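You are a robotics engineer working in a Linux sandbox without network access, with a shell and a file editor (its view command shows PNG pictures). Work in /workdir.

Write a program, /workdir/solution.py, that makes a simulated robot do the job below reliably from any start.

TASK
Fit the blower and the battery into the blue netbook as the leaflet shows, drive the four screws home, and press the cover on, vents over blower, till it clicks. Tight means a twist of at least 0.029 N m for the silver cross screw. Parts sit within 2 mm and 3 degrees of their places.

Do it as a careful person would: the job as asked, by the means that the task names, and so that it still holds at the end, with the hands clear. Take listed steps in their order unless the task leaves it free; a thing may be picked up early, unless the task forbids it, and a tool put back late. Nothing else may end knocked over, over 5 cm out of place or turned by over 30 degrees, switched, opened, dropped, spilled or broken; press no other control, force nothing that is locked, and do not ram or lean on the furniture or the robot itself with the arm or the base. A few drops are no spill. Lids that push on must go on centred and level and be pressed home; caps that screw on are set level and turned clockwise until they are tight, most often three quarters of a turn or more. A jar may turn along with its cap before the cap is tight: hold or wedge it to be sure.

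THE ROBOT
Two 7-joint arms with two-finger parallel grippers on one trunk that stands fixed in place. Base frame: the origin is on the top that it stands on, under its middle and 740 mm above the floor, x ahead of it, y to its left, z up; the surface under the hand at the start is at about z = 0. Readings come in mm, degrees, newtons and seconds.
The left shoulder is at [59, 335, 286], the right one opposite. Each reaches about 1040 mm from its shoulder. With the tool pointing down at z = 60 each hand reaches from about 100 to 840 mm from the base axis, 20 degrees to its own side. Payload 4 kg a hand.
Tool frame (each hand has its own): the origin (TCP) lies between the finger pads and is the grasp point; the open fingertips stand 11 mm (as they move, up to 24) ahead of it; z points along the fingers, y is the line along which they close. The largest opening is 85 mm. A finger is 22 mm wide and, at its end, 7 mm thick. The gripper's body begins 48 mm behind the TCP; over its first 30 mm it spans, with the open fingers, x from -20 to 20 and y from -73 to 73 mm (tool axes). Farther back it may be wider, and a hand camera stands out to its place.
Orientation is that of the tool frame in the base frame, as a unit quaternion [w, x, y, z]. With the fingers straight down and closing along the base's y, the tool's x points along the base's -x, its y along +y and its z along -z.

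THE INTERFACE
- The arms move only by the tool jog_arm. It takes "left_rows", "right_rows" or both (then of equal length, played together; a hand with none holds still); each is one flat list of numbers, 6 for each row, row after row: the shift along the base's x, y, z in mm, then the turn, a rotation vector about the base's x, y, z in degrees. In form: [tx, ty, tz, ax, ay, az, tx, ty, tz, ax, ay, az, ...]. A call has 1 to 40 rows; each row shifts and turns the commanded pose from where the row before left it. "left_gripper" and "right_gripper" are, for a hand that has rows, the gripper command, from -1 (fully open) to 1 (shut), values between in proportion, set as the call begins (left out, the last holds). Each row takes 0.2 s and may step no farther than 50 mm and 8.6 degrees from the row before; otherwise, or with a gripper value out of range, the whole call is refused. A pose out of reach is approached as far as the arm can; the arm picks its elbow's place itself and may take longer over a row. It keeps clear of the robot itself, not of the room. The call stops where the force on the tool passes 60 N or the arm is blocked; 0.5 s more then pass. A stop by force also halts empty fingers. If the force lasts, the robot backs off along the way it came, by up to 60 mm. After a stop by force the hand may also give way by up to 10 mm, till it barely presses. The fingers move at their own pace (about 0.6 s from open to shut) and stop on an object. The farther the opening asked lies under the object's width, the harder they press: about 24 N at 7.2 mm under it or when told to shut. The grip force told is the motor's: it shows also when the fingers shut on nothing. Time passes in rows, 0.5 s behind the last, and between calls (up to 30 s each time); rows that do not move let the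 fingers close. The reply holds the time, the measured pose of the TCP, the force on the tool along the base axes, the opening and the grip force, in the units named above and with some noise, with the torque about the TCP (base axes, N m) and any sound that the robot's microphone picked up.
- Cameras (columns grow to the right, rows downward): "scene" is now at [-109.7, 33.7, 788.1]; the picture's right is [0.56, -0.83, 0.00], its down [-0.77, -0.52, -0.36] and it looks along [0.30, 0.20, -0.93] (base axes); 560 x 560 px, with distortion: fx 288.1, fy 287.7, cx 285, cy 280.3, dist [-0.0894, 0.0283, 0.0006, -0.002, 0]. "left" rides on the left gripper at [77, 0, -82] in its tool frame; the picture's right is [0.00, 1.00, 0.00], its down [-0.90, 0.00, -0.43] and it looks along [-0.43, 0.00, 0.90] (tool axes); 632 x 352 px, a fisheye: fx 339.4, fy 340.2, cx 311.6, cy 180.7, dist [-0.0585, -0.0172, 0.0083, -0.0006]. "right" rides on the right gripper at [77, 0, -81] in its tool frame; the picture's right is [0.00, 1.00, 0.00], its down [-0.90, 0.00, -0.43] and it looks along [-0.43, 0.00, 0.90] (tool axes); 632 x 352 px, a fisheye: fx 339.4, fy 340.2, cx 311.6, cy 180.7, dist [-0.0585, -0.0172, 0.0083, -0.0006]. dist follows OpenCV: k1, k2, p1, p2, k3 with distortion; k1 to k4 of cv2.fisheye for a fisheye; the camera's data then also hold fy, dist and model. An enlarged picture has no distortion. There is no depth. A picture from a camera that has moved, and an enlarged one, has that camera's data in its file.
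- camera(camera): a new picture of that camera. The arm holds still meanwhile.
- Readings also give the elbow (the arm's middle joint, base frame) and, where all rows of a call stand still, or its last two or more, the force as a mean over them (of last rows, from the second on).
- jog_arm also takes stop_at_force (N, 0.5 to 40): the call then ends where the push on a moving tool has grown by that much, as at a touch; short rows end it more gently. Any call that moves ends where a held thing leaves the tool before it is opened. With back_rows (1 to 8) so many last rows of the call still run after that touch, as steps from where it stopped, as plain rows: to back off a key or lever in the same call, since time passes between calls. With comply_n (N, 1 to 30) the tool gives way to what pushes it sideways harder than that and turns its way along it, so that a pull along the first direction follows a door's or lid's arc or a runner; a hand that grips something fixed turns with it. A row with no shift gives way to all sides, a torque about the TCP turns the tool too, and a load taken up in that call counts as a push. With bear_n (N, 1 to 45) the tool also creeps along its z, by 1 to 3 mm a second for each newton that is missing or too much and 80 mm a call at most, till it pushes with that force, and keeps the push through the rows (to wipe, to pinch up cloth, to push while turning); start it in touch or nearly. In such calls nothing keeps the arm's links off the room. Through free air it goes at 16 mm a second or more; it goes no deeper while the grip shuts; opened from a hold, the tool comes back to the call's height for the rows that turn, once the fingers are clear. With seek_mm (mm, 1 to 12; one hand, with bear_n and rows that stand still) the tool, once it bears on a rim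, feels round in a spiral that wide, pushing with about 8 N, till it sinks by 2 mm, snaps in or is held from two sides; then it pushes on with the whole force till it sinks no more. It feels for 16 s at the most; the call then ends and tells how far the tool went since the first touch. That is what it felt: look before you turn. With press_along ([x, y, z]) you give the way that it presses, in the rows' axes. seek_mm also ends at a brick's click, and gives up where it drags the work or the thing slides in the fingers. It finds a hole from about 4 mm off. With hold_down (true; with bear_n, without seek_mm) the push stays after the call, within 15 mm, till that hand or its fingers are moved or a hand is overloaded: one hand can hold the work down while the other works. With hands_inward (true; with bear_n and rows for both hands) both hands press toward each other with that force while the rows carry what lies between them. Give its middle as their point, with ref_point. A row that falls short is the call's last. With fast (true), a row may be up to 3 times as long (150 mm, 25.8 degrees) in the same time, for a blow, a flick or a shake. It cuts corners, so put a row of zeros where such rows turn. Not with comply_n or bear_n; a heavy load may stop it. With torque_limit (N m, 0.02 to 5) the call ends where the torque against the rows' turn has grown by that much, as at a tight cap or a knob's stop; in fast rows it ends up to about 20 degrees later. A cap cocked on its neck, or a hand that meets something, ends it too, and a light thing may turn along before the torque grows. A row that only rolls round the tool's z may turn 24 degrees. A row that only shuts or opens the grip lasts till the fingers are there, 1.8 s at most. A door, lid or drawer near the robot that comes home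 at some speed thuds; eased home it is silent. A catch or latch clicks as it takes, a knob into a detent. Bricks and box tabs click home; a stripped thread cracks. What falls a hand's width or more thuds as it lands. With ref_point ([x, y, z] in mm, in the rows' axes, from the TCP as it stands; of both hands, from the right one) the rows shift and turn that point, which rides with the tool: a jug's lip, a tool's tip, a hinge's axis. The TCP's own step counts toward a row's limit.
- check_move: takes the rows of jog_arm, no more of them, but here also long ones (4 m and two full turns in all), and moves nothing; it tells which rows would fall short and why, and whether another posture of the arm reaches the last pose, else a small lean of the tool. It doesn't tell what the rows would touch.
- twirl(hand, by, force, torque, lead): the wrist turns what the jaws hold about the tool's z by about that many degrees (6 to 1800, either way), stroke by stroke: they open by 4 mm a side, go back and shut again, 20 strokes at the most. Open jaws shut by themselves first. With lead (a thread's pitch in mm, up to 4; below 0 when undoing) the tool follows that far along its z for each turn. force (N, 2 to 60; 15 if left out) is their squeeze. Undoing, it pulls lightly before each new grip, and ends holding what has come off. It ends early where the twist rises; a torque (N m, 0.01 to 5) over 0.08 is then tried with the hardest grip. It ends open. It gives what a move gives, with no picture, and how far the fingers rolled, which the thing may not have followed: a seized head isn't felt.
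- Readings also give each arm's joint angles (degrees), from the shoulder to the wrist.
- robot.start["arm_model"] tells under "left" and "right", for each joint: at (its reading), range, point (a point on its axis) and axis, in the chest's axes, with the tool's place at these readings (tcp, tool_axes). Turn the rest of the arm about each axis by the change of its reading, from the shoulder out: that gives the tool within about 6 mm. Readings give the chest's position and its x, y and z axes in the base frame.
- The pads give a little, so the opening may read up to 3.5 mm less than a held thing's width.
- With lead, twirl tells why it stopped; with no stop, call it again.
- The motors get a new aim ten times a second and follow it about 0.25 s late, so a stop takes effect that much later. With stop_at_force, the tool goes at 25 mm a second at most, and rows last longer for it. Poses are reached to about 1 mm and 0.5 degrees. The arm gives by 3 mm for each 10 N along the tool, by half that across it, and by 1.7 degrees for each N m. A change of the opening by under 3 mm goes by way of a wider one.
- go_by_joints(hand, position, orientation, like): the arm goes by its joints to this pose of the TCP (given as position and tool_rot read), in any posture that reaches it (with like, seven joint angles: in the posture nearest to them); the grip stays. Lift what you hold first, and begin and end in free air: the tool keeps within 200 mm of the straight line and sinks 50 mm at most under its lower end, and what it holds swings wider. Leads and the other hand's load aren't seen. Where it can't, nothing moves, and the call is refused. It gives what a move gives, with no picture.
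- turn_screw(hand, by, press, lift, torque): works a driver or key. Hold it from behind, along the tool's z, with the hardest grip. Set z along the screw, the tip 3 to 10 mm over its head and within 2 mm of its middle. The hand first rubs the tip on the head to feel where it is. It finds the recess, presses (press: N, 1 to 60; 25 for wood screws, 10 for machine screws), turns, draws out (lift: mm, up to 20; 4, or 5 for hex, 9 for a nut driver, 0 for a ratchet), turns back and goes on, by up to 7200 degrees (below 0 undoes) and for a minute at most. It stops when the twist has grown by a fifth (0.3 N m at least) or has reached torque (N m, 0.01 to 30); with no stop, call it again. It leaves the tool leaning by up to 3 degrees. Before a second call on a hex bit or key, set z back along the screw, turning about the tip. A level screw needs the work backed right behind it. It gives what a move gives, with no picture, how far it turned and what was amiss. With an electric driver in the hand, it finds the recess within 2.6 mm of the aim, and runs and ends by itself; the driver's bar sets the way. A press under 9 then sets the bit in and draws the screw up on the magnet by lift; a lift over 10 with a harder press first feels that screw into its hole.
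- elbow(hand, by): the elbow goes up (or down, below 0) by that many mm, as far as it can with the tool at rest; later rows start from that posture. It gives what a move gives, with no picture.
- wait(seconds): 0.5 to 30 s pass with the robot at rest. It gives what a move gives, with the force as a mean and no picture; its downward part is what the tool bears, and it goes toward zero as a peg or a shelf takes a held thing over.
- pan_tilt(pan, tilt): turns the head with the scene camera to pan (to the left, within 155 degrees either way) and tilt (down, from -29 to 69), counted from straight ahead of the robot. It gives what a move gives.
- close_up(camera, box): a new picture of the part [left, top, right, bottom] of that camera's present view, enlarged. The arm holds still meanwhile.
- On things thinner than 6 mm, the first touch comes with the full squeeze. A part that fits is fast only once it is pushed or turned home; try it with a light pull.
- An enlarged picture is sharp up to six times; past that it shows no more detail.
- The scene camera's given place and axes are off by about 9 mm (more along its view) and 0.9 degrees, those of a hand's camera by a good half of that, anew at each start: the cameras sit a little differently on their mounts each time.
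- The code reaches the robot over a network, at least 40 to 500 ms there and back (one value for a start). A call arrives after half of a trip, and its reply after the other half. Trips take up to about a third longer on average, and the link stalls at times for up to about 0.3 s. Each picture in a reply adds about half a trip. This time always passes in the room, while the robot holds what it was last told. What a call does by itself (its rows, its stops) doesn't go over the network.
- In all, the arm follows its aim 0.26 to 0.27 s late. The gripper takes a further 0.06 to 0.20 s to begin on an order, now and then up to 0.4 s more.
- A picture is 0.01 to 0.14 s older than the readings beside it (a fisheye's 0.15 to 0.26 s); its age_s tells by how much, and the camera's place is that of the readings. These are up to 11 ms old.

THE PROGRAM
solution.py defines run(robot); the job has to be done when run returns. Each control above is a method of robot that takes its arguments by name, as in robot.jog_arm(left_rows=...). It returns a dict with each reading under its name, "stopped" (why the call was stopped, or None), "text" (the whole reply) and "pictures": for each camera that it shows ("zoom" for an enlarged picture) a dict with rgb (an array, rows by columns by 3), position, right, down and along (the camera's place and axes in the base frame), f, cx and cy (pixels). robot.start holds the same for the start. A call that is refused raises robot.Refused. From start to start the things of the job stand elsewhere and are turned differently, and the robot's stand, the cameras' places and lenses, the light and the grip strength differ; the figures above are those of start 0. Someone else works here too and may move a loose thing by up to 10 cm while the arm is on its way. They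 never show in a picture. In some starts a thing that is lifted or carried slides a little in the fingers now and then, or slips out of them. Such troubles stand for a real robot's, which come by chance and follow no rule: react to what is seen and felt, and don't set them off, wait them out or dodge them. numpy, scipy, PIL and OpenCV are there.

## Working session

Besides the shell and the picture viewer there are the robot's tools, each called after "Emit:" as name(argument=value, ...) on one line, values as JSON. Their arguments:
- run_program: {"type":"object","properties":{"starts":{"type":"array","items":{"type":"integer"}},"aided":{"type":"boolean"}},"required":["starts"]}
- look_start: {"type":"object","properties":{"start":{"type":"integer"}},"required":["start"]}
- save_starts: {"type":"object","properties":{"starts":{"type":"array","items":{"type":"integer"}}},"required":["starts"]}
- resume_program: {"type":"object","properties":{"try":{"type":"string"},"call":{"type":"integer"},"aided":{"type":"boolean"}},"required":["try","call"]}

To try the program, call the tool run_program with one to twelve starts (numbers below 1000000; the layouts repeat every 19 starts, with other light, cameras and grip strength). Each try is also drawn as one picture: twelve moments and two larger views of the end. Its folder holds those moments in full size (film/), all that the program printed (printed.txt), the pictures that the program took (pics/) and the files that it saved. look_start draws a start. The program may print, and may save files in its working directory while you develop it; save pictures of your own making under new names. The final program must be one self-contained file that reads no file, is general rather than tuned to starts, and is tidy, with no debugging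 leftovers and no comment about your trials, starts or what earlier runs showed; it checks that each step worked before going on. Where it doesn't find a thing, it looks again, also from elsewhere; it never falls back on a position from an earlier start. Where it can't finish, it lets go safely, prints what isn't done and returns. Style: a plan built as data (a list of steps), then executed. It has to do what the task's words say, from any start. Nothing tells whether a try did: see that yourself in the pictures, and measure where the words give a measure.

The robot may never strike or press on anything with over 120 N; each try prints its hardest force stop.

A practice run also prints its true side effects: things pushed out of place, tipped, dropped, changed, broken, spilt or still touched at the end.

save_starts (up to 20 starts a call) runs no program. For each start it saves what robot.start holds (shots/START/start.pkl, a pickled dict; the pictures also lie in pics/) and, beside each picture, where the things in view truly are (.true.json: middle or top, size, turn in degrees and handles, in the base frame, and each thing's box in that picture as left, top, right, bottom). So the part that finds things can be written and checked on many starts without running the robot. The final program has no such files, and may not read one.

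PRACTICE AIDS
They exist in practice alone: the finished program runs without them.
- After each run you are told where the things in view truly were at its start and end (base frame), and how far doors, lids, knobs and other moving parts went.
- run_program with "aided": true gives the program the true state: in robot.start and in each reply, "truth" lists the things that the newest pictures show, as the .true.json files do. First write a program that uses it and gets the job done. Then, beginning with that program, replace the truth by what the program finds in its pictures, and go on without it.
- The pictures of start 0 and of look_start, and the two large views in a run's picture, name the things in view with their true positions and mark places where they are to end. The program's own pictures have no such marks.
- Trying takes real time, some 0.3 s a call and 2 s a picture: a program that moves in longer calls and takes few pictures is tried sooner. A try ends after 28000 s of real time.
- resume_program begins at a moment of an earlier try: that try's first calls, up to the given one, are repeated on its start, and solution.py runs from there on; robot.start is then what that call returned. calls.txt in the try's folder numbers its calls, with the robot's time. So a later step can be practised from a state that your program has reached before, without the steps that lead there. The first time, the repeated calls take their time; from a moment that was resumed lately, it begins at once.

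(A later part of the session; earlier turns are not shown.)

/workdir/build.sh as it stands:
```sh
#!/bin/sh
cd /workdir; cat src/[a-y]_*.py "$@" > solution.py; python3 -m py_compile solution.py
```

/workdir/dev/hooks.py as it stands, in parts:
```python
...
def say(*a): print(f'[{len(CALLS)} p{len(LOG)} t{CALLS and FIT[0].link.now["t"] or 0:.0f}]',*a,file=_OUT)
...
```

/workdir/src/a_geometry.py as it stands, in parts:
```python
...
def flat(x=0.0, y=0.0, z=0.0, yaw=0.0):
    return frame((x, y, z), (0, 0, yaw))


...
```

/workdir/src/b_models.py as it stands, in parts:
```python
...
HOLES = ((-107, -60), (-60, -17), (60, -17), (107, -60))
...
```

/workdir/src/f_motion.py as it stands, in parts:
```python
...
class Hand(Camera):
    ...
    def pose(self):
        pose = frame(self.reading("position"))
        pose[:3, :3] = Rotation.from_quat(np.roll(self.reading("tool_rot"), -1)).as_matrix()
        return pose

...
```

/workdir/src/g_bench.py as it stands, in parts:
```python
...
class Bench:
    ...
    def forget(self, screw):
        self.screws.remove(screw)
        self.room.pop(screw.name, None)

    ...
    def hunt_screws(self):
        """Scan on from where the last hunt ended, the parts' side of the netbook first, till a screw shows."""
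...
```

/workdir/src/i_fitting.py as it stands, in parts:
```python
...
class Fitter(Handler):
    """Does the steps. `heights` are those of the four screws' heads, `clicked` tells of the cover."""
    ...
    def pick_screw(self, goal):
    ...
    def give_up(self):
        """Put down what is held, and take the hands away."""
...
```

Emit:
run_program(starts=[101,102,103,104,105,106,108,110,111,116,118,3], aided=true)

```text
start 101: the program crashed; ended at 20 s after 23 calls; force stops 0; side effects: none; picture: runs/036_start101/film.png
truly, at the start (base frame, mm): netbook blower middle [243.0, -72.0, 4.0], turned -146.0 degrees; flat netbook battery middle [250.0, 78.0, 17.0], turned 0.0 degrees; silver cross screw middle [72.0, 105.0, 6.0], turned -47.0 degrees; silver cross screw middle [64.0, -89.0, 6.0], turned 179.0 degrees; silver cross screw middle [89.0, -116.0, 6.0], turned -48.0 degrees; silver cross screw middle [65.0, 218.0, 6.0], turned 98.0 degrees; blue netbook cover middle [105.0, 659.0, 22.0], turned 15.0 degrees; green cross screwdriver middle [336.0, -53.0, 70.0], turned -87.0 degrees; screwdriver foot middle [335.0, -53.0, 20.0], turned -87.0 degrees; battery rest middle [250.0, 71.0, 6.0], turned 0.0 degrees; leaflet middle [512.0, 262.0, 133.0], turned -91.0 degrees; screw rail middle [150.0, -35.0, 9.0], turned -90.0 degrees; new case fan middle [170.0, -200.0, 5.0], turned -90.0 degrees; blue netbook middle [235.0, 300.0, 13.0], turned -90.0 degrees; cover rest middle [125.0, 582.0, 10.0], turned 116.0 degrees
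truly, at the end (base frame, mm): netbook blower middle [243.0, -72.0, 4.0], turned -146.0 degrees; flat netbook battery middle [250.0, 78.0, 17.0], turned 0.0 degrees; blue netbook cover middle [105.0, 659.0, 22.0], turned 15.0 degrees
Traceback (most recent call last):
  File "solution.py", line 2000, in run
    try: _run(robot)
         ~~~~^^^^^^^
  File "solution.py", line 1874, in run
    trouble = attempt(fitter, step)
  File "solution.py", line 1861, in attempt
    step.action(*step.arguments)
    ~~~~~~~~~~~^^^^^^^^^^^^^^^^^
  File "solution.py", line 1990, in action
    try: return step.action(*a)
                ~~~~~~~~~~~^^^^
  File "solution.py", line 1300, in look_round
    self.survey()
    ~~~~~~~~~~~^^
  File "solution.py", line 1234, in survey
    hand.face((170, y, 0), 450, yaws=(-15, 0, 15, 165, 180, 195))
    ~~~~~~~~~^^^^^^^^^^^^^^^^^^^^^^^^^^^^^^^^^^^^^^^^^^^^^^^^^^^^
  File "solution.py", line 1045, in face
    blocks = [block for blocks in self.room.values() for block in blocks if block.distance(point) > 4]
                                                                            ~~~~~~~~~~~~~~^^^^^^^
  File "solution.py", line 607, in distance
    return np.min([np.hypot(self.chart.at(gaps, points), np.maximum(points[..., 2] - height, 0))
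                                                                    ~~~~~~^^^^^^^^
TypeError: tuple indices must be integers or slices, not tuple

start 102: the program crashed; ended at 18 s after 23 calls; force stops 0; side effects: none; picture: runs/036_start102/film.png
truly, at the start (base frame, mm): netbook blower middle [274.0, -62.0, 4.0], turned -69.0 degrees; flat netbook battery middle [292.0, 101.0, 17.0], turned 3.0 degrees; silver cross screw middle [148.0, -191.0, 6.0], turned -155.0 degrees; silver cross screw middle [139.0, 288.0, 6.0], turned 70.0 degrees; silver cross screw middle [157.0, 255.0, 6.0], turned 145.0 degrees; blue netbook cover middle [150.0, 629.0, 23.0], turned 58.0 degrees; green cross screwdriver middle [382.0, -16.0, 70.0], turned -91.0 degrees; leaflet middle [543.0, 325.0, 133.0], turned -93.0 degrees; screwdriver foot middle [381.0, -16.0, 20.0], turned -91.0 degrees; battery rest middle [292.0, 94.0, 6.0], turned 3.0 degrees; screw rail middle [200.0, -35.0, 9.0], turned -90.0 degrees; blue netbook middle [285.0, 300.0, 13.0], turned -90.0 degrees; new case fan middle [220.0, -200.0, 5.0], turned -90.0 degrees
truly, at the end (base frame, mm): netbook blower middle [274.0, -62.0, 4.0], turned -69.0 degrees; flat netbook battery middle [292.0, 101.0, 17.0], turned 3.0 degrees; silver cross screw middle [139.0, 288.0, 6.0], turned 70.0 degrees; silver cross screw middle [157.0, 255.0, 6.0], turned 145.0 degrees; blue netbook cover middle [150.0, 629.0, 23.0], turned 58.0 degrees
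Traceback (most recent call last):
  File "solution.py", line 2000, in run
    try: _run(robot)
         ~~~~^^^^^^^
  File "solution.py", line 1874, in run
    trouble = attempt(fitter, step)
  File "solution.py", line 1861, in attempt
    step.action(*step.arguments)
    ~~~~~~~~~~~^^^^^^^^^^^^^^^^^
  File "solution.py", line 1990, in action
    try: return step.action(*a)
                ~~~~~~~~~~~^^^^
  File "solution.py", line 1300, in look_round
    self.survey()
    ~~~~~~~~~~~^^
  File "solution.py", line 1234, in survey
    hand.face((170, y, 0), 450, yaws=(-15, 0, 15, 165, 180, 195))
    ~~~~~~~~~^^^^^^^^^^^^^^^^^^^^^^^^^^^^^^^^^^^^^^^^^^^^^^^^^^^^
  File "solution.py", line 1045, in face
    blocks = [block for blocks in self.room.values() for block in blocks if block.distance(point) > 4]
                                                                            ~~~~~~~~~~~~~~^^^^^^^
  File "solution.py", line 607, in distance
    return np.min([np.hypot(self.chart.at(gaps, points), np.maximum(points[..., 2] - height, 0))
                                                                    ~~~~~~^^^^^^^^
TypeError: tuple indices must be integers or slices, not tuple

start 103: the program crashed; ended at 16 s after 23 calls; force stops 0; side effects: none; picture: runs/036_start103/film.png
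truly, at the start (base frame, mm): netbook blower middle [319.0, -76.0, 4.0], turned -86.0 degrees; flat netbook battery middle [288.0, 90.0, 17.0], turned -2.0 degrees; silver cross screw middle [33.0, -94.0, 6.0], turned 172.0 degrees; silver cross screw middle [418.0, -94.0, 6.0], turned 48.0 degrees; silver cross screw middle [21.0, 171.0, 6.0], turned 132.0 degrees; silver cross screw middle [147.0, 110.0, 6.0], turned -129.0 degrees; blue netbook cover middle [212.0, 687.0, 23.0], turned 86.0 degrees; green cross screwdriver middle [485.0, -5.0, 70.0], turned -120.0 degrees; leaflet middle [567.0, 349.0, 133.0], turned -101.0 degrees; screwdriver foot middle [484.0, -5.0, 20.0], turned -120.0 degrees; battery rest middle [287.0, 83.0, 6.0], turned -2.0 degrees; screw rail middle [200.0, -35.0, 9.0], turned -90.0 degrees; blue netbook middle [285.0, 300.0, 13.0], turned -90.0 degrees; new case fan middle [220.0, -200.0, 5.0], turned -90.0 degrees
truly, at the end (base frame, mm): netbook blower middle [319.0, -76.0, 4.0], turned -86.0 degrees; flat netbook battery middle [288.0, 90.0, 17.0], turned -2.0 degrees; silver cross screw middle [418.0, -94.0, 6.0], turned 48.0 degrees; silver cross screw middle [147.0, 110.0, 6.0], turned -129.0 degrees; blue netbook cover middle [212.0, 687.0, 23.0], turned 86.0 degrees
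Traceback (most recent call last):
  File "solution.py", line 2000, in run
    try: _run(robot)
         ~~~~^^^^^^^
  File "solution.py", line 1874, in run
    trouble = attempt(fitter, step)
  File "solution.py", line 1861, in attempt
    step.action(*step.arguments)
    ~~~~~~~~~~~^^^^^^^^^^^^^^^^^
  File "solution.py", line 1990, in action
    try: return step.action(*a)
                ~~~~~~~~~~~^^^^
  File "solution.py", line 1300, in look_round
    self.survey()
    ~~~~~~~~~~~^^
  File "solution.py", line 1234, in survey
    hand.face((170, y, 0), 450, yaws=(-15, 0, 15, 165, 180, 195))
    ~~~~~~~~~^^^^^^^^^^^^^^^^^^^^^^^^^^^^^^^^^^^^^^^^^^^^^^^^^^^^
  File "solution.py", line 1045, in face
    blocks = [block for blocks in self.room.values() for block in blocks if block.distance(point) > 4]
                                                                            ~~~~~~~~~~~~~~^^^^^^^
  File "solution.py", line 607, in distance
    return np.min([np.hypot(self.chart.at(gaps, points), np.maximum(points[..., 2] - height, 0))
                                                                    ~~~~~~^^^^^^^^
TypeError: tuple indices must be integers or slices, not tuple

start 104: the program crashed; ended at 19 s after 23 calls; force stops 0; side effects: none; picture: runs/036_start104/film.png
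truly, at the start (base frame, mm): netbook blower middle [332.0, -416.0, 4.0], turned -170.0 degrees; flat netbook battery middle [290.0, -208.0, 17.0], turned 0.0 degrees; silver cross screw middle [293.0, -290.0, 6.0], turned 127.0 degrees; silver cross screw middle [130.0, -159.0, 6.0], turned -174.0 degrees; silver cross screw middle [348.0, -266.0, 6.0], turned -69.0 degrees; silver cross screw middle [219.0, -442.0, 6.0], turned -132.0 degrees; blue netbook cover middle [317.0, 408.0, 22.0], turned -33.0 degrees; leaflet middle [536.0, -69.0, 133.0], turned -92.0 degrees; green cross screwdriver middle [384.0, -334.0, 70.0], turned -86.0 degrees; screwdriver foot middle [383.0, -334.0, 20.0], turned -86.0 degrees; screw rail middle [200.0, -335.0, 9.0], turned -90.0 degrees; blue netbook middle [285.0, 0.0, 13.0], turned -90.0 degrees; new case fan middle [220.0, -500.0, 5.0], turned -90.0 degrees
truly, at the end (base frame, mm): netbook blower middle [332.0, -416.0, 4.0], turned -170.0 degrees; flat netbook battery middle [290.0, -208.0, 17.0], turned 0.0 degrees; silver cross screw middle [293.0, -290.0, 6.0], turned 127.0 degrees; silver cross screw middle [348.0, -266.0, 6.0], turned -69.0 degrees; silver cross screw middle [219.0, -442.0, 6.0], turned -132.0 degrees; blue netbook cover middle [317.0, 408.0, 22.0], turned -33.0 degrees
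Traceback (most recent call last):
  File "solution.py", line 2000, in run
    try: _run(robot)
         ~~~~^^^^^^^
  File "solution.py", line 1874, in run
    trouble = attempt(fitter, step)
  File "solution.py", line 1861, in attempt
    step.action(*step.arguments)
    ~~~~~~~~~~~^^^^^^^^^^^^^^^^^
  File "solution.py", line 1990, in action
    try: return step.action(*a)
                ~~~~~~~~~~~^^^^
  File "solution.py", line 1300, in look_round
    self.survey()
    ~~~~~~~~~~~^^
  File "solution.py", line 1234, in survey
    hand.face((170, y, 0), 450, yaws=(-15, 0, 15, 165, 180, 195))
    ~~~~~~~~~^^^^^^^^^^^^^^^^^^^^^^^^^^^^^^^^^^^^^^^^^^^^^^^^^^^^
  File "solution.py", line 1045, in face
    blocks = [block for blocks in self.room.values() for block in blocks if block.distance(point) > 4]
                                                                            ~~~~~~~~~~~~~~^^^^^^^
  File "solution.py", line 607, in distance
    return np.min([np.hypot(self.chart.at(gaps, points), np.maximum(points[..., 2] - height, 0))
                                                                    ~~~~~~^^^^^^^^
TypeError: tuple indices must be integers or slices, not tuple

start 105: the program crashed; ended at 16 s after 23 calls; force stops 0; side effects: none; picture: runs/036_start105/film.png
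truly, at the start (base frame, mm): netbook blower middle [280.0, -166.0, 4.0], turned -112.0 degrees; flat netbook battery middle [310.0, -14.0, 17.0], turned -2.0 degrees; silver cross screw middle [140.0, -233.0, 6.0], turned -142.0 degrees; silver cross screw middle [145.0, 137.0, 6.0], turned -123.0 degrees; silver cross screw middle [101.0, 13.0, 6.0], turned -18.0 degrees; silver cross screw middle [28.0, 132.0, 6.0], turned -69.0 degrees; blue netbook cover middle [288.0, 483.0, 22.0], turned -167.0 degrees; green cross screwdriver middle [392.0, -143.0, 70.0], turned -73.0 degrees; leaflet middle [583.0, 167.0, 133.0], turned -96.0 degrees; screwdriver foot middle [391.0, -143.0, 20.0], turned -73.0 degrees; blue netbook middle [285.0, 200.0, 13.0], turned -90.0 degrees; battery rest middle [310.0, -21.0, 6.0], turned -2.0 degrees; cover rest middle [320.0, 551.0, 10.0], turned 101.0 degrees; screw rail middle [200.0, -135.0, 9.0], turned -90.0 degrees
truly, at the end (base frame, mm): netbook blower middle [280.0, -166.0, 4.0], turned -112.0 degrees; flat netbook battery middle [310.0, -14.0, 17.0], turned -2.0 degrees; silver cross screw middle [145.0, 137.0, 6.0], turned -123.0 degrees; silver cross screw middle [101.0, 13.0, 6.0], turned -18.0 degrees; blue netbook cover middle [288.0, 483.0, 22.0], turned -167.0 degrees
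Traceback (most recent call last):
  File "solution.py", line 2000, in run
    try: _run(robot)
         ~~~~^^^^^^^
  File "solution.py", line 1874, in run
    trouble = attempt(fitter, step)
  File "solution.py", line 1861, in attempt
    step.action(*step.arguments)
    ~~~~~~~~~~~^^^^^^^^^^^^^^^^^
  File "solution.py", line 1990, in action
    try: return step.action(*a)
                ~~~~~~~~~~~^^^^
  File "solution.py", line 1300, in look_round
    self.survey()
    ~~~~~~~~~~~^^
  File "solution.py", line 1234, in survey
    hand.face((170, y, 0), 450, yaws=(-15, 0, 15, 165, 180, 195))
    ~~~~~~~~~^^^^^^^^^^^^^^^^^^^^^^^^^^^^^^^^^^^^^^^^^^^^^^^^^^^^
  File "solution.py", line 1045, in face
    blocks = [block for blocks in self.room.values() for block in blocks if block.distance(point) > 4]
                                                                            ~~~~~~~~~~~~~~^^^^^^^
  File "solution.py", line 607, in distance
    return np.min([np.hypot(self.chart.at(gaps, points), np.maximum(points[..., 2] - height, 0))
                                                                    ~~~~~~^^^^^^^^
TypeError: tuple indices must be integers or slices, not tuple

start 106: the program crashed; ended at 15 s after 23 calls; force stops 0; side effects: none; picture: runs/036_start106/film.png
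truly, at the start (base frame, mm): netbook blower middle [236.0, -112.0, 4.0], turned 178.0 degrees; flat netbook battery middle [220.0, -20.0, 17.0], turned -2.0 degrees; silver cross screw middle [307.0, -188.0, 6.0], turned 29.0 degrees; silver cross screw middle [97.0, 78.0, 6.0], turned -174.0 degrees; silver cross screw middle [225.0, -190.0, 6.0], turned -124.0 degrees; silver cross screw middle [259.0, -194.0, 6.0], turned 154.0 degrees; blue netbook cover middle [284.0, 574.0, 23.0], turned 74.0 degrees; green cross screwdriver middle [403.0, -119.0, 70.0], turned -113.0 degrees; screwdriver foot middle [403.0, -119.0, 20.0], turned -113.0 degrees; leaflet middle [482.0, 154.0, 133.0], turned -86.0 degrees; battery rest middle [220.0, -27.0, 6.0], turned -2.0 degrees; screw rail middle [150.0, -135.0, 9.0], turned -90.0 degrees; blue netbook middle [235.0, 200.0, 13.0], turned -90.0 degrees; new case fan middle [170.0, -300.0, 5.0], turned -90.0 degrees; leaflet middle [429.0, -500.0, 133.0], turned -90.0 degrees
truly, at the end (base frame, mm): netbook blower middle [236.0, -112.0, 4.0], turned 178.0 degrees; flat netbook battery middle [220.0, -20.0, 17.0], turned -2.0 degrees; blue netbook cover middle [284.0, 574.0, 23.0], turned 74.0 degrees
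Traceback (most recent call last):
  File "solution.py", line 2000, in run
    try: _run(robot)
         ~~~~^^^^^^^
  File "solution.py", line 1874, in run
    trouble = attempt(fitter, step)
  File "solution.py", line 1861, in attempt
    step.action(*step.arguments)
    ~~~~~~~~~~~^^^^^^^^^^^^^^^^^
  File "solution.py", line 1990, in action
    try: return step.action(*a)
                ~~~~~~~~~~~^^^^
  File "solution.py", line 1300, in look_round
    self.survey()
    ~~~~~~~~~~~^^
  File "solution.py", line 1234, in survey
    hand.face((170, y, 0), 450, yaws=(-15, 0, 15, 165, 180, 195))
    ~~~~~~~~~^^^^^^^^^^^^^^^^^^^^^^^^^^^^^^^^^^^^^^^^^^^^^^^^^^^^
  File "solution.py", line 1045, in face
    blocks = [block for blocks in self.room.values() for block in blocks if block.distance(point) > 4]
                                                                            ~~~~~~~~~~~~~~^^^^^^^
  File "solution.py", line 607, in distance
    return np.min([np.hypot(self.chart.at(gaps, points), np.maximum(points[..., 2] - height, 0))
                                                                    ~~~~~~^^^^^^^^
TypeError: tuple indices must be integers or slices, not tuple

start 108: the program crashed; ended at 14 s after 23 calls; force stops 0; side effects: none; picture: runs/036_start108/film.png
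truly, at the start (base frame, mm): netbook blower middle [46.0, -99.0, 4.0], turned 17.0 degrees; flat netbook battery middle [240.0, -258.0, 17.0], turned 0.0 degrees; silver cross screw middle [221.0, -372.0, 6.0], turned 117.0 degrees; silver cross screw middle [66.0, -106.0, 14.0], turned -100.0 degrees; silver cross screw middle [194.0, -444.0, 6.0], turned -3.0 degrees; blue netbook cover middle [300.0, 289.0, 23.0], turned -153.0 degrees; green cross screwdriver middle [351.0, -342.0, 70.0], turned -92.0 degrees; leaflet middle [493.0, -153.0, 133.0], turned -90.0 degrees; screwdriver foot middle [350.0, -342.0, 20.0], turned -92.0 degrees; leaflet middle [429.0, -750.0, 133.0], turned -90.0 degrees; blue netbook middle [235.0, -50.0, 13.0], turned -90.0 degrees; new case fan middle [170.0, -550.0, 5.0], turned -90.0 degrees; mini computer lid middle [215.0, -720.0, 63.0], turned -90.0 degrees; screw rail middle [150.0, -385.0, 9.0], turned -90.0 degrees; battery rest middle [240.0, -265.0, 6.0], turned 0.0 degrees; cover rest middle [355.0, 231.0, 10.0], turned 105.0 degrees
truly, at the end (base frame, mm): netbook blower middle [46.0, -99.0, 4.0], turned 17.0 degrees; flat netbook battery middle [240.0, -258.0, 17.0], turned 0.0 degrees; silver cross screw middle [221.0, -372.0, 6.0], turned 117.0 degrees; silver cross screw middle [66.0, -106.0, 14.0], turned -100.0 degrees; silver cross screw middle [194.0, -444.0, 6.0], turned -3.0 degrees; blue netbook cover middle [300.0, 289.0, 23.0], turned -153.0 degrees
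Traceback (most recent call last):
  File "solution.py", line 2000, in run
    try: _run(robot)
         ~~~~^^^^^^^
  File "solution.py", line 1874, in run
    trouble = attempt(fitter, step)
  File "solution.py", line 1861, in attempt
    step.action(*step.arguments)
    ~~~~~~~~~~~^^^^^^^^^^^^^^^^^
  File "solution.py", line 1990, in action
    try: return step.action(*a)
                ~~~~~~~~~~~^^^^
  File "solution.py", line 1300, in look_round
    self.survey()
    ~~~~~~~~~~~^^
  File "solution.py", line 1234, in survey
    hand.face((170, y, 0), 450, yaws=(-15, 0, 15, 165, 180, 195))
    ~~~~~~~~~^^^^^^^^^^^^^^^^^^^^^^^^^^^^^^^^^^^^^^^^^^^^^^^^^^^^
  File "solution.py", line 1045, in face
    blocks = [block for blocks in self.room.values() for block in blocks if block.distance(point) > 4]
                                                                            ~~~~~~~~~~~~~~^^^^^^^
  File "solution.py", line 607, in distance
    return np.min([np.hypot(self.chart.at(gaps, points), np.maximum(points[..., 2] - height, 0))
                                                                    ~~~~~~^^^^^^^^
TypeError: tuple indices must be integers or slices, not tuple

start 110: the program crashed; ended at 18 s after 23 calls; force stops 0; side effects: none; picture: runs/036_start110/film.png
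truly, at the start (base frame, mm): netbook blower middle [241.0, 69.0, 4.0], turned 56.0 degrees; flat netbook battery middle [238.0, 230.0, 17.0], turned -1.0 degrees; silver cross screw middle [104.0, 154.0, 6.0], turned 103.0 degrees; silver cross screw middle [229.0, 139.0, 6.0], turned -122.0 degrees; silver cross screw middle [21.0, 231.0, 6.0], turned 95.0 degrees; blue netbook cover middle [98.0, 770.0, 22.0], turned -154.0 degrees; leaflet middle [514.0, 465.0, 133.0], turned -87.0 degrees; green cross screwdriver middle [381.0, 130.0, 70.0], turned -103.0 degrees; screwdriver foot middle [380.0, 131.0, 20.0], turned -103.0 degrees; blue netbook middle [235.0, 450.0, 13.0], turned -90.0 degrees; battery rest middle [238.0, 223.0, 6.0], turned -1.0 degrees; screw rail middle [150.0, 115.0, 9.0], turned -90.0 degrees; new case fan middle [170.0, -50.0, 5.0], turned -90.0 degrees; leaflet middle [429.0, -250.0, 133.0], turned -90.0 degrees; mini computer lid middle [215.0, -220.0, 63.0], turned -90.0 degrees; mini computer middle [215.0, -220.0, 29.0], turned -90.0 degrees
truly, at the end (base frame, mm): netbook blower middle [241.0, 69.0, 4.0], turned 56.0 degrees; flat netbook battery middle [238.0, 230.0, 17.0], turned -1.0 degrees; silver cross screw middle [229.0, 139.0, 6.0], turned -122.0 degrees; blue netbook cover middle [98.0, 770.0, 22.0], turned -154.0 degrees
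Traceback (most recent call last):
  File "solution.py", line 2000, in run
    try: _run(robot)
         ~~~~^^^^^^^
  File "solution.py", line 1874, in run
    trouble = attempt(fitter, step)
  File "solution.py", line 1861, in attempt
    step.action(*step.arguments)
    ~~~~~~~~~~~^^^^^^^^^^^^^^^^^
  File "solution.py", line 1990, in action
    try: return step.action(*a)
                ~~~~~~~~~~~^^^^
  File "solution.py", line 1300, in look_round
    self.survey()
    ~~~~~~~~~~~^^
  File "solution.py", line 1234, in survey
    hand.face((170, y, 0), 450, yaws=(-15, 0, 15, 165, 180, 195))
    ~~~~~~~~~^^^^^^^^^^^^^^^^^^^^^^^^^^^^^^^^^^^^^^^^^^^^^^^^^^^^
  File "solution.py", line 1045, in face
    blocks = [block for blocks in self.room.values() for block in blocks if block.distance(point) > 4]
                                                                            ~~~~~~~~~~~~~~^^^^^^^
  File "solution.py", line 607, in distance
    return np.min([np.hypot(self.chart.at(gaps, points), np.maximum(points[..., 2] - height, 0))
                                                                    ~~~~~~^^^^^^^^
TypeError: tuple indices must be integers or slices, not tuple

start 111: the program crashed; ended at 29 s after 23 calls; force stops 0; side effects: none; picture: runs/036_start111/film.png
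truly, at the start (base frame, mm): netbook blower middle [238.0, 30.0, 4.0], turned -90.0 degrees; flat netbook battery middle [256.0, 136.0, 17.0], turned 1.0 degrees; silver cross screw middle [272.0, -25.0, 6.0], turned 26.0 degrees; silver cross screw middle [86.0, -129.0, 6.0], turned 19.0 degrees; silver cross screw middle [112.0, 93.0, 6.0], turned 154.0 degrees; silver cross screw middle [243.0, 18.0, 14.0], turned 37.0 degrees; blue netbook cover middle [197.0, 724.0, 23.0], turned -133.0 degrees; green cross screwdriver middle [353.0, 35.0, 70.0], turned -118.0 degrees; screwdriver foot middle [353.0, 36.0, 20.0], turned -118.0 degrees; leaflet middle [526.0, 354.0, 133.0], turned -83.0 degrees; screw rail middle [150.0, 15.0, 9.0], turned -90.0 degrees; blue netbook middle [235.0, 350.0, 13.0], turned -90.0 degrees; new case fan middle [170.0, -150.0, 5.0], turned -90.0 degrees; leaflet middle [429.0, -350.0, 133.0], turned -90.0 degrees; mini computer lid middle [215.0, -320.0, 63.0], turned -90.0 degrees; mini computer middle [215.0, -320.0, 29.0], turned -90.0 degrees
truly, at the end (base frame, mm): netbook blower middle [238.0, 30.0, 4.0], turned -90.0 degrees; flat netbook battery middle [256.0, 136.0, 17.0], turned 1.0 degrees; silver cross screw middle [272.0, -25.0, 6.0], turned 26.0 degrees; silver cross screw middle [86.0, -129.0, 6.0], turned 19.0 degrees; silver cross screw middle [112.0, 93.0, 6.0], turned 154.0 degrees; silver cross screw middle [243.0, 18.0, 14.0], turned 37.0 degrees; blue netbook cover middle [197.0, 724.0, 23.0], turned -133.0 degrees
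Traceback (most recent call last):
  File "solution.py", line 2000, in run
    try: _run(robot)
         ~~~~^^^^^^^
  File "solution.py", line 1874, in run
    trouble = attempt(fitter, step)
  File "solution.py", line 1861, in attempt
    step.action(*step.arguments)
    ~~~~~~~~~~~^^^^^^^^^^^^^^^^^
  File "solution.py", line 1990, in action
    try: return step.action(*a)
                ~~~~~~~~~~~^^^^
  File "solution.py", line 1300, in look_round
    self.survey()
    ~~~~~~~~~~~^^
  File "solution.py", line 1234, in survey
    hand.face((170, y, 0), 450, yaws=(-15, 0, 15, 165, 180, 195))
    ~~~~~~~~~^^^^^^^^^^^^^^^^^^^^^^^^^^^^^^^^^^^^^^^^^^^^^^^^^^^^
  File "solution.py", line 1045, in face
    blocks = [block for blocks in self.room.values() for block in blocks if block.distance(point) > 4]
                                                                            ~~~~~~~~~~~~~~^^^^^^^
  File "solution.py", line 607, in distance
    return np.min([np.hypot(self.chart.at(gaps, points), np.maximum(points[..., 2] - height, 0))
                                                                    ~~~~~~^^^^^^^^
TypeError: tuple indices must be integers or slices, not tuple

start 116: the program crashed; ended at 19 s after 23 calls; force stops 0; side effects: none; picture: runs/036_start116/film.png
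truly, at the start (base frame, mm): netbook blower middle [225.0, -68.0, 4.0], turned -92.0 degrees; flat netbook battery middle [222.0, 42.0, 17.0], turned -8.0 degrees; silver cross screw middle [93.0, 152.0, 6.0], turned -7.0 degrees; silver cross screw middle [-1.0, 182.0, 6.0], turned 128.0 degrees; silver cross screw middle [90.0, 190.0, 6.0], turned 1.0 degrees; blue netbook cover middle [198.0, 558.0, 23.0], turned -4.0 degrees; green cross screwdriver middle [333.0, -89.0, 70.0], turned -85.0 degrees; screwdriver foot middle [332.0, -89.0, 20.0], turned -85.0 degrees; battery rest middle [221.0, 35.0, 6.0], turned -8.0 degrees; leaflet middle [499.0, 293.0, 133.0], turned -93.0 degrees; screw rail middle [150.0, -85.0, 9.0], turned -90.0 degrees; blue netbook middle [235.0, 250.0, 13.0], turned -90.0 degrees; cover rest middle [237.0, 556.0, 10.0], turned 68.0 degrees; new case fan middle [170.0, -250.0, 5.0], turned -90.0 degrees
truly, at the end (base frame, mm): netbook blower middle [225.0, -68.0, 4.0], turned -92.0 degrees; flat netbook battery middle [222.0, 42.0, 17.0], turned -8.0 degrees; silver cross screw middle [93.0, 152.0, 6.0], turned -7.0 degrees; silver cross screw middle [-1.0, 182.0, 6.0], turned 128.0 degrees; silver cross screw middle [90.0, 190.0, 6.0], turned 1.0 degrees; blue netbook cover middle [198.0, 558.0, 23.0], turned -4.0 degrees
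Traceback (most recent call last):
  File "solution.py", line 2000, in run
    try: _run(robot)
         ~~~~^^^^^^^
  File "solution.py", line 1874, in run
    trouble = attempt(fitter, step)
  File "solution.py", line 1861, in attempt
    step.action(*step.arguments)
    ~~~~~~~~~~~^^^^^^^^^^^^^^^^^
  File "solution.py", line 1990, in action
    try: return step.action(*a)
                ~~~~~~~~~~~^^^^
  File "solution.py", line 1300, in look_round
    self.survey()
    ~~~~~~~~~~~^^
  File "solution.py", line 1234, in survey
    hand.face((170, y, 0), 450, yaws=(-15, 0, 15, 165, 180, 195))
    ~~~~~~~~~^^^^^^^^^^^^^^^^^^^^^^^^^^^^^^^^^^^^^^^^^^^^^^^^^^^^
  File "solution.py", line 1045, in face
    blocks = [block for blocks in self.room.values() for block in blocks if block.distance(point) > 4]
                                                                            ~~~~~~~~~~~~~~^^^^^^^
  File "solution.py", line 607, in distance
    return np.min([np.hypot(self.chart.at(gaps, points), np.maximum(points[..., 2] - height, 0))
                                                                    ~~~~~~^^^^^^^^
TypeError: tuple indices must be integers or slices, not tuple

start 118: the program crashed; ended at 14 s after 23 calls; force stops 0; side effects: none; picture: runs/036_start118/film.png
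truly, at the start (base frame, mm): netbook blower middle [253.0, -38.0, 4.0], turned -118.0 degrees; flat netbook battery middle [253.0, 126.0, 17.0], turned 2.0 degrees; silver cross screw middle [100.0, -38.0, 6.0], turned 155.0 degrees; silver cross screw middle [5.0, 183.0, 6.0], turned 79.0 degrees; silver cross screw middle [241.0, -38.0, 14.0], turned 20.0 degrees; silver cross screw middle [245.0, 34.0, 6.0], turned 67.0 degrees; blue netbook cover middle [169.0, 724.0, 22.0], turned 150.0 degrees; green cross screwdriver middle [348.0, 27.0, 70.0], turned -92.0 degrees; screwdriver foot middle [347.0, 27.0, 20.0], turned -92.0 degrees; battery rest middle [253.0, 119.0, 6.0], turned 2.0 degrees; screw rail middle [150.0, 15.0, 9.0], turned -90.0 degrees; leaflet middle [532.0, 298.0, 133.0], turned -88.0 degrees; new case fan middle [170.0, -150.0, 5.0], turned -90.0 degrees; blue netbook middle [235.0, 350.0, 13.0], turned -90.0 degrees; leaflet middle [429.0, -350.0, 133.0], turned -90.0 degrees; mini computer lid middle [215.0, -320.0, 63.0], turned -90.0 degrees
truly, at the end (base frame, mm): netbook blower middle [253.0, -38.0, 4.0], turned -118.0 degrees; flat netbook battery middle [253.0, 126.0, 17.0], turned 2.0 degrees; silver cross screw middle [100.0, -38.0, 6.0], turned 155.0 degrees; silver cross screw middle [5.0, 183.0, 6.0], turned 79.0 degrees; silver cross screw middle [241.0, -38.0, 14.0], turned 20.0 degrees; silver cross screw middle [245.0, 34.0, 6.0], turned 67.0 degrees; blue netbook cover middle [169.0, 724.0, 22.0], turned 150.0 degrees
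Traceback (most recent call last):
  File "solution.py", line 2000, in run
    try: _run(robot)
         ~~~~^^^^^^^
  File "solution.py", line 1874, in run
    trouble = attempt(fitter, step)
  File "solution.py", line 1861, in attempt
    step.action(*step.arguments)
    ~~~~~~~~~~~^^^^^^^^^^^^^^^^^
  File "solution.py", line 1990, in action
    try: return step.action(*a)
                ~~~~~~~~~~~^^^^
  File "solution.py", line 1300, in look_round
    self.survey()
    ~~~~~~~~~~~^^
  File "solution.py", line 1234, in survey
    hand.face((170, y, 0), 450, yaws=(-15, 0, 15, 165, 180, 195))
    ~~~~~~~~~^^^^^^^^^^^^^^^^^^^^^^^^^^^^^^^^^^^^^^^^^^^^^^^^^^^^
  File "solution.py", line 1045, in face
    blocks = [block for blocks in self.room.values() for block in blocks if block.distance(point) > 4]
                                                                            ~~~~~~~~~~~~~~^^^^^^^
  File "solution.py", line 607, in distance
    return np.min([np.hypot(self.chart.at(gaps, points), np.maximum(points[..., 2] - height, 0))
                                                                    ~~~~~~^^^^^^^^
TypeError: tuple indices must be integers or slices, not tuple

start 3: the program crashed; ended at 18 s after 23 calls; force stops 0; side effects: none; picture: runs/036_start3/film.png
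truly, at the start (base frame, mm): netbook blower middle [315.0, -371.0, 4.0], turned 19.0 degrees; flat netbook battery middle [242.0, -154.0, 17.0], turned -2.0 degrees; silver cross screw middle [78.0, -205.0, 6.0], turned -175.0 degrees; silver cross screw middle [100.0, -46.0, 6.0], turned 157.0 degrees; silver cross screw middle [206.0, -261.0, 6.0], turned 149.0 degrees; blue netbook cover middle [371.0, 415.0, 23.0], turned 71.0 degrees; leaflet middle [521.0, 10.0, 133.0], turned -80.0 degrees; green cross screwdriver middle [322.0, -265.0, 70.0], turned -113.0 degrees; screwdriver foot middle [322.0, -265.0, 20.0], turned -113.0 degrees; blue netbook middle [235.0, 50.0, 13.0], turned -90.0 degrees; leaflet middle [429.0, -650.0, 133.0], turned -90.0 degrees; screw rail middle [150.0, -285.0, 9.0], turned -90.0 degrees; new case fan middle [170.0, -450.0, 5.0], turned -90.0 degrees; mini computer lid middle [215.0, -620.0, 63.0], turned -90.0 degrees
truly, at the end (base frame, mm): netbook blower middle [315.0, -371.0, 4.0], turned 19.0 degrees; flat netbook battery middle [242.0, -154.0, 17.0], turned -2.0 degrees; silver cross screw middle [206.0, -261.0, 6.0], turned 149.0 degrees; blue netbook cover middle [371.0, 415.0, 23.0], turned 71.0 degrees
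Traceback (most recent call last):
  File "solution.py", line 2000, in run
    try: _run(robot)
         ~~~~^^^^^^^
  File "solution.py", line 1874, in run
    trouble = attempt(fitter, step)
  File "solution.py", line 1861, in attempt
    step.action(*step.arguments)
    ~~~~~~~~~~~^^^^^^^^^^^^^^^^^
  File "solution.py", line 1990, in action
    try: return step.action(*a)
                ~~~~~~~~~~~^^^^
  File "solution.py", line 1300, in look_round
    self.survey()
    ~~~~~~~~~~~^^
  File "solution.py", line 1234, in survey
    hand.face((170, y, 0), 450, yaws=(-15, 0, 15, 165, 180, 195))
    ~~~~~~~~~^^^^^^^^^^^^^^^^^^^^^^^^^^^^^^^^^^^^^^^^^^^^^^^^^^^^
  File "solution.py", line 1045, in face
    blocks = [block for blocks in self.room.values() for block in blocks if block.distance(point) > 4]
                                                                            ~~~~~~~~~~~~~~^^^^^^^
  File "solution.py", line 607, in distance
    return np.min([np.hypot(self.chart.at(gaps, points), np.maximum(points[..., 2] - height, 0))
                                                                    ~~~~~~^^^^^^^^
TypeError: tuple indices must be integers or slices, not tuple
```

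```bash
cd /workdir && python3 - <<'E'
def sub(path, old, new):
    s=open(path).read(); assert s.count(old)==1, (path, old, s.count(old)); open(path,'w').write(s.replace(old,new))
sub('src/d_finding.py','np.maximum(points[..., 2] - height, 0)','np.maximum(np.asarray(points)[..., 2] - height, 0)')
sub('dev/hooks.py','''    try: _run(robot)
''','''    try: _run(robot)
    except Exception as e:
        say('CRASH',_tb.format_exc()); print('CRASH',repr(e)[:100])
''')
E
cat > dev/r.py <<'E'
ONLY=(0,1,3)
_lr=Fitter.look_round
def _l(self):
    _lr(self); keep=list(self.screws); [self.forget(s) for s in keep]; self.hunt_screws(); say('hunted',[s.pose[:2,3].round() for s in self.screws],'before',[s.pose[:2,3].round() for s in keep])
Fitter.look_round=_l
Fitter.set_screw=lambda self,i: self.pick_screw(self.netbook.pose@flat(*HOLES[0],15)) and self.give_up()
E
./build.sh dev/hooks.py dev/r.py
```

```text
(no output)
```

Emit:
run_program(starts=[111], aided=true)

```text
start 111: the program ran to its end; ended at 366 s after 155 calls; force stops 0; side effects: none; picture: runs/037_start111/film.png
truly, at the start (base frame, mm): netbook blower middle [238.0, 30.0, 4.0], turned -90.0 degrees; flat netbook battery middle [256.0, 136.0, 17.0], turned 1.0 degrees; silver cross screw middle [272.0, -25.0, 6.0], turned 26.0 degrees; silver cross screw middle [86.0, -129.0, 6.0], turned 19.0 degrees; silver cross screw middle [112.0, 93.0, 6.0], turned 154.0 degrees; silver cross screw middle [243.0, 18.0, 14.0], turned 37.0 degrees; blue netbook cover middle [197.0, 724.0, 23.0], turned -133.0 degrees; green cross screwdriver middle [353.0, 35.0, 70.0], turned -118.0 degrees; screwdriver foot middle [353.0, 36.0, 20.0], turned -118.0 degrees; leaflet middle [526.0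, 354.0, 133.0], turned -83.0 degrees; screw rail middle [150.0, 15.0, 9.0], turned -90.0 degrees; blue netbook middle [235.0, 350.0, 13.0], turned -90.0 degrees; new case fan middle [170.0, -150.0, 5.0], turned -90.0 degrees; leaflet middle [429.0, -350.0, 133.0], turned -90.0 degrees; mini computer lid middle [215.0, -320.0, 63.0], turned -90.0 degrees; mini computer middle [215.0, -320.0, 29.0], turned -90.0 degrees
truly, at the end (base frame, mm): netbook blower middle [279.0, 435.0, 14.0], turned -90.0 degrees; flat netbook battery middle [256.0, 136.0, 17.0], turned 1.0 degrees; silver cross screw middle [272.0, -25.0, 6.0], turned 26.0 degrees; silver cross screw middle [86.0, -129.0, 6.0], turned 19.0 degrees; silver cross screw middle [99.0, 100.0, 6.0], turned 154.0 degrees; silver cross screw middle [240.0, -41.0, 6.0], turned 37.0 degrees; blue netbook cover middle [197.0, 724.0, 23.0], turned -133.0 degrees
All steps are done.
```

```bash
cd /workdir && cat build.sh && ./build.sh dev/hooks.py && wc -l src/*.py solution.py && ls runs | tail -5 && grep -E "STEP|TROUBLE|CRASH|TRUE|!!" runs/037*/trace.txt | cut -c1-220 | head -60
```

```text
#!/bin/sh
cd /workdir; cat src/[a-y]_*.py "$@" > solution.py; python3 -m py_compile solution.py
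    80 src/a_geometry.py
   148 src/b_models.py
   247 src/c_vision.py
   155 src/d_finding.py
   117 src/e_arms.py
   316 src/f_motion.py
   291 src/g_bench.py
   223 src/h_handling.py
   260 src/i_fitting.py
    43 src/j_plan.py
  2005 solution.py
  3885 total
036_start111
036_start116
036_start118
036_start3
037_start111
[0 p0 t0] STEP 0 look at the table
[68 p30 t152] STEP 1 fit the blower
[134 p42 t306] STEP 3 stand a screw in hole 1
```

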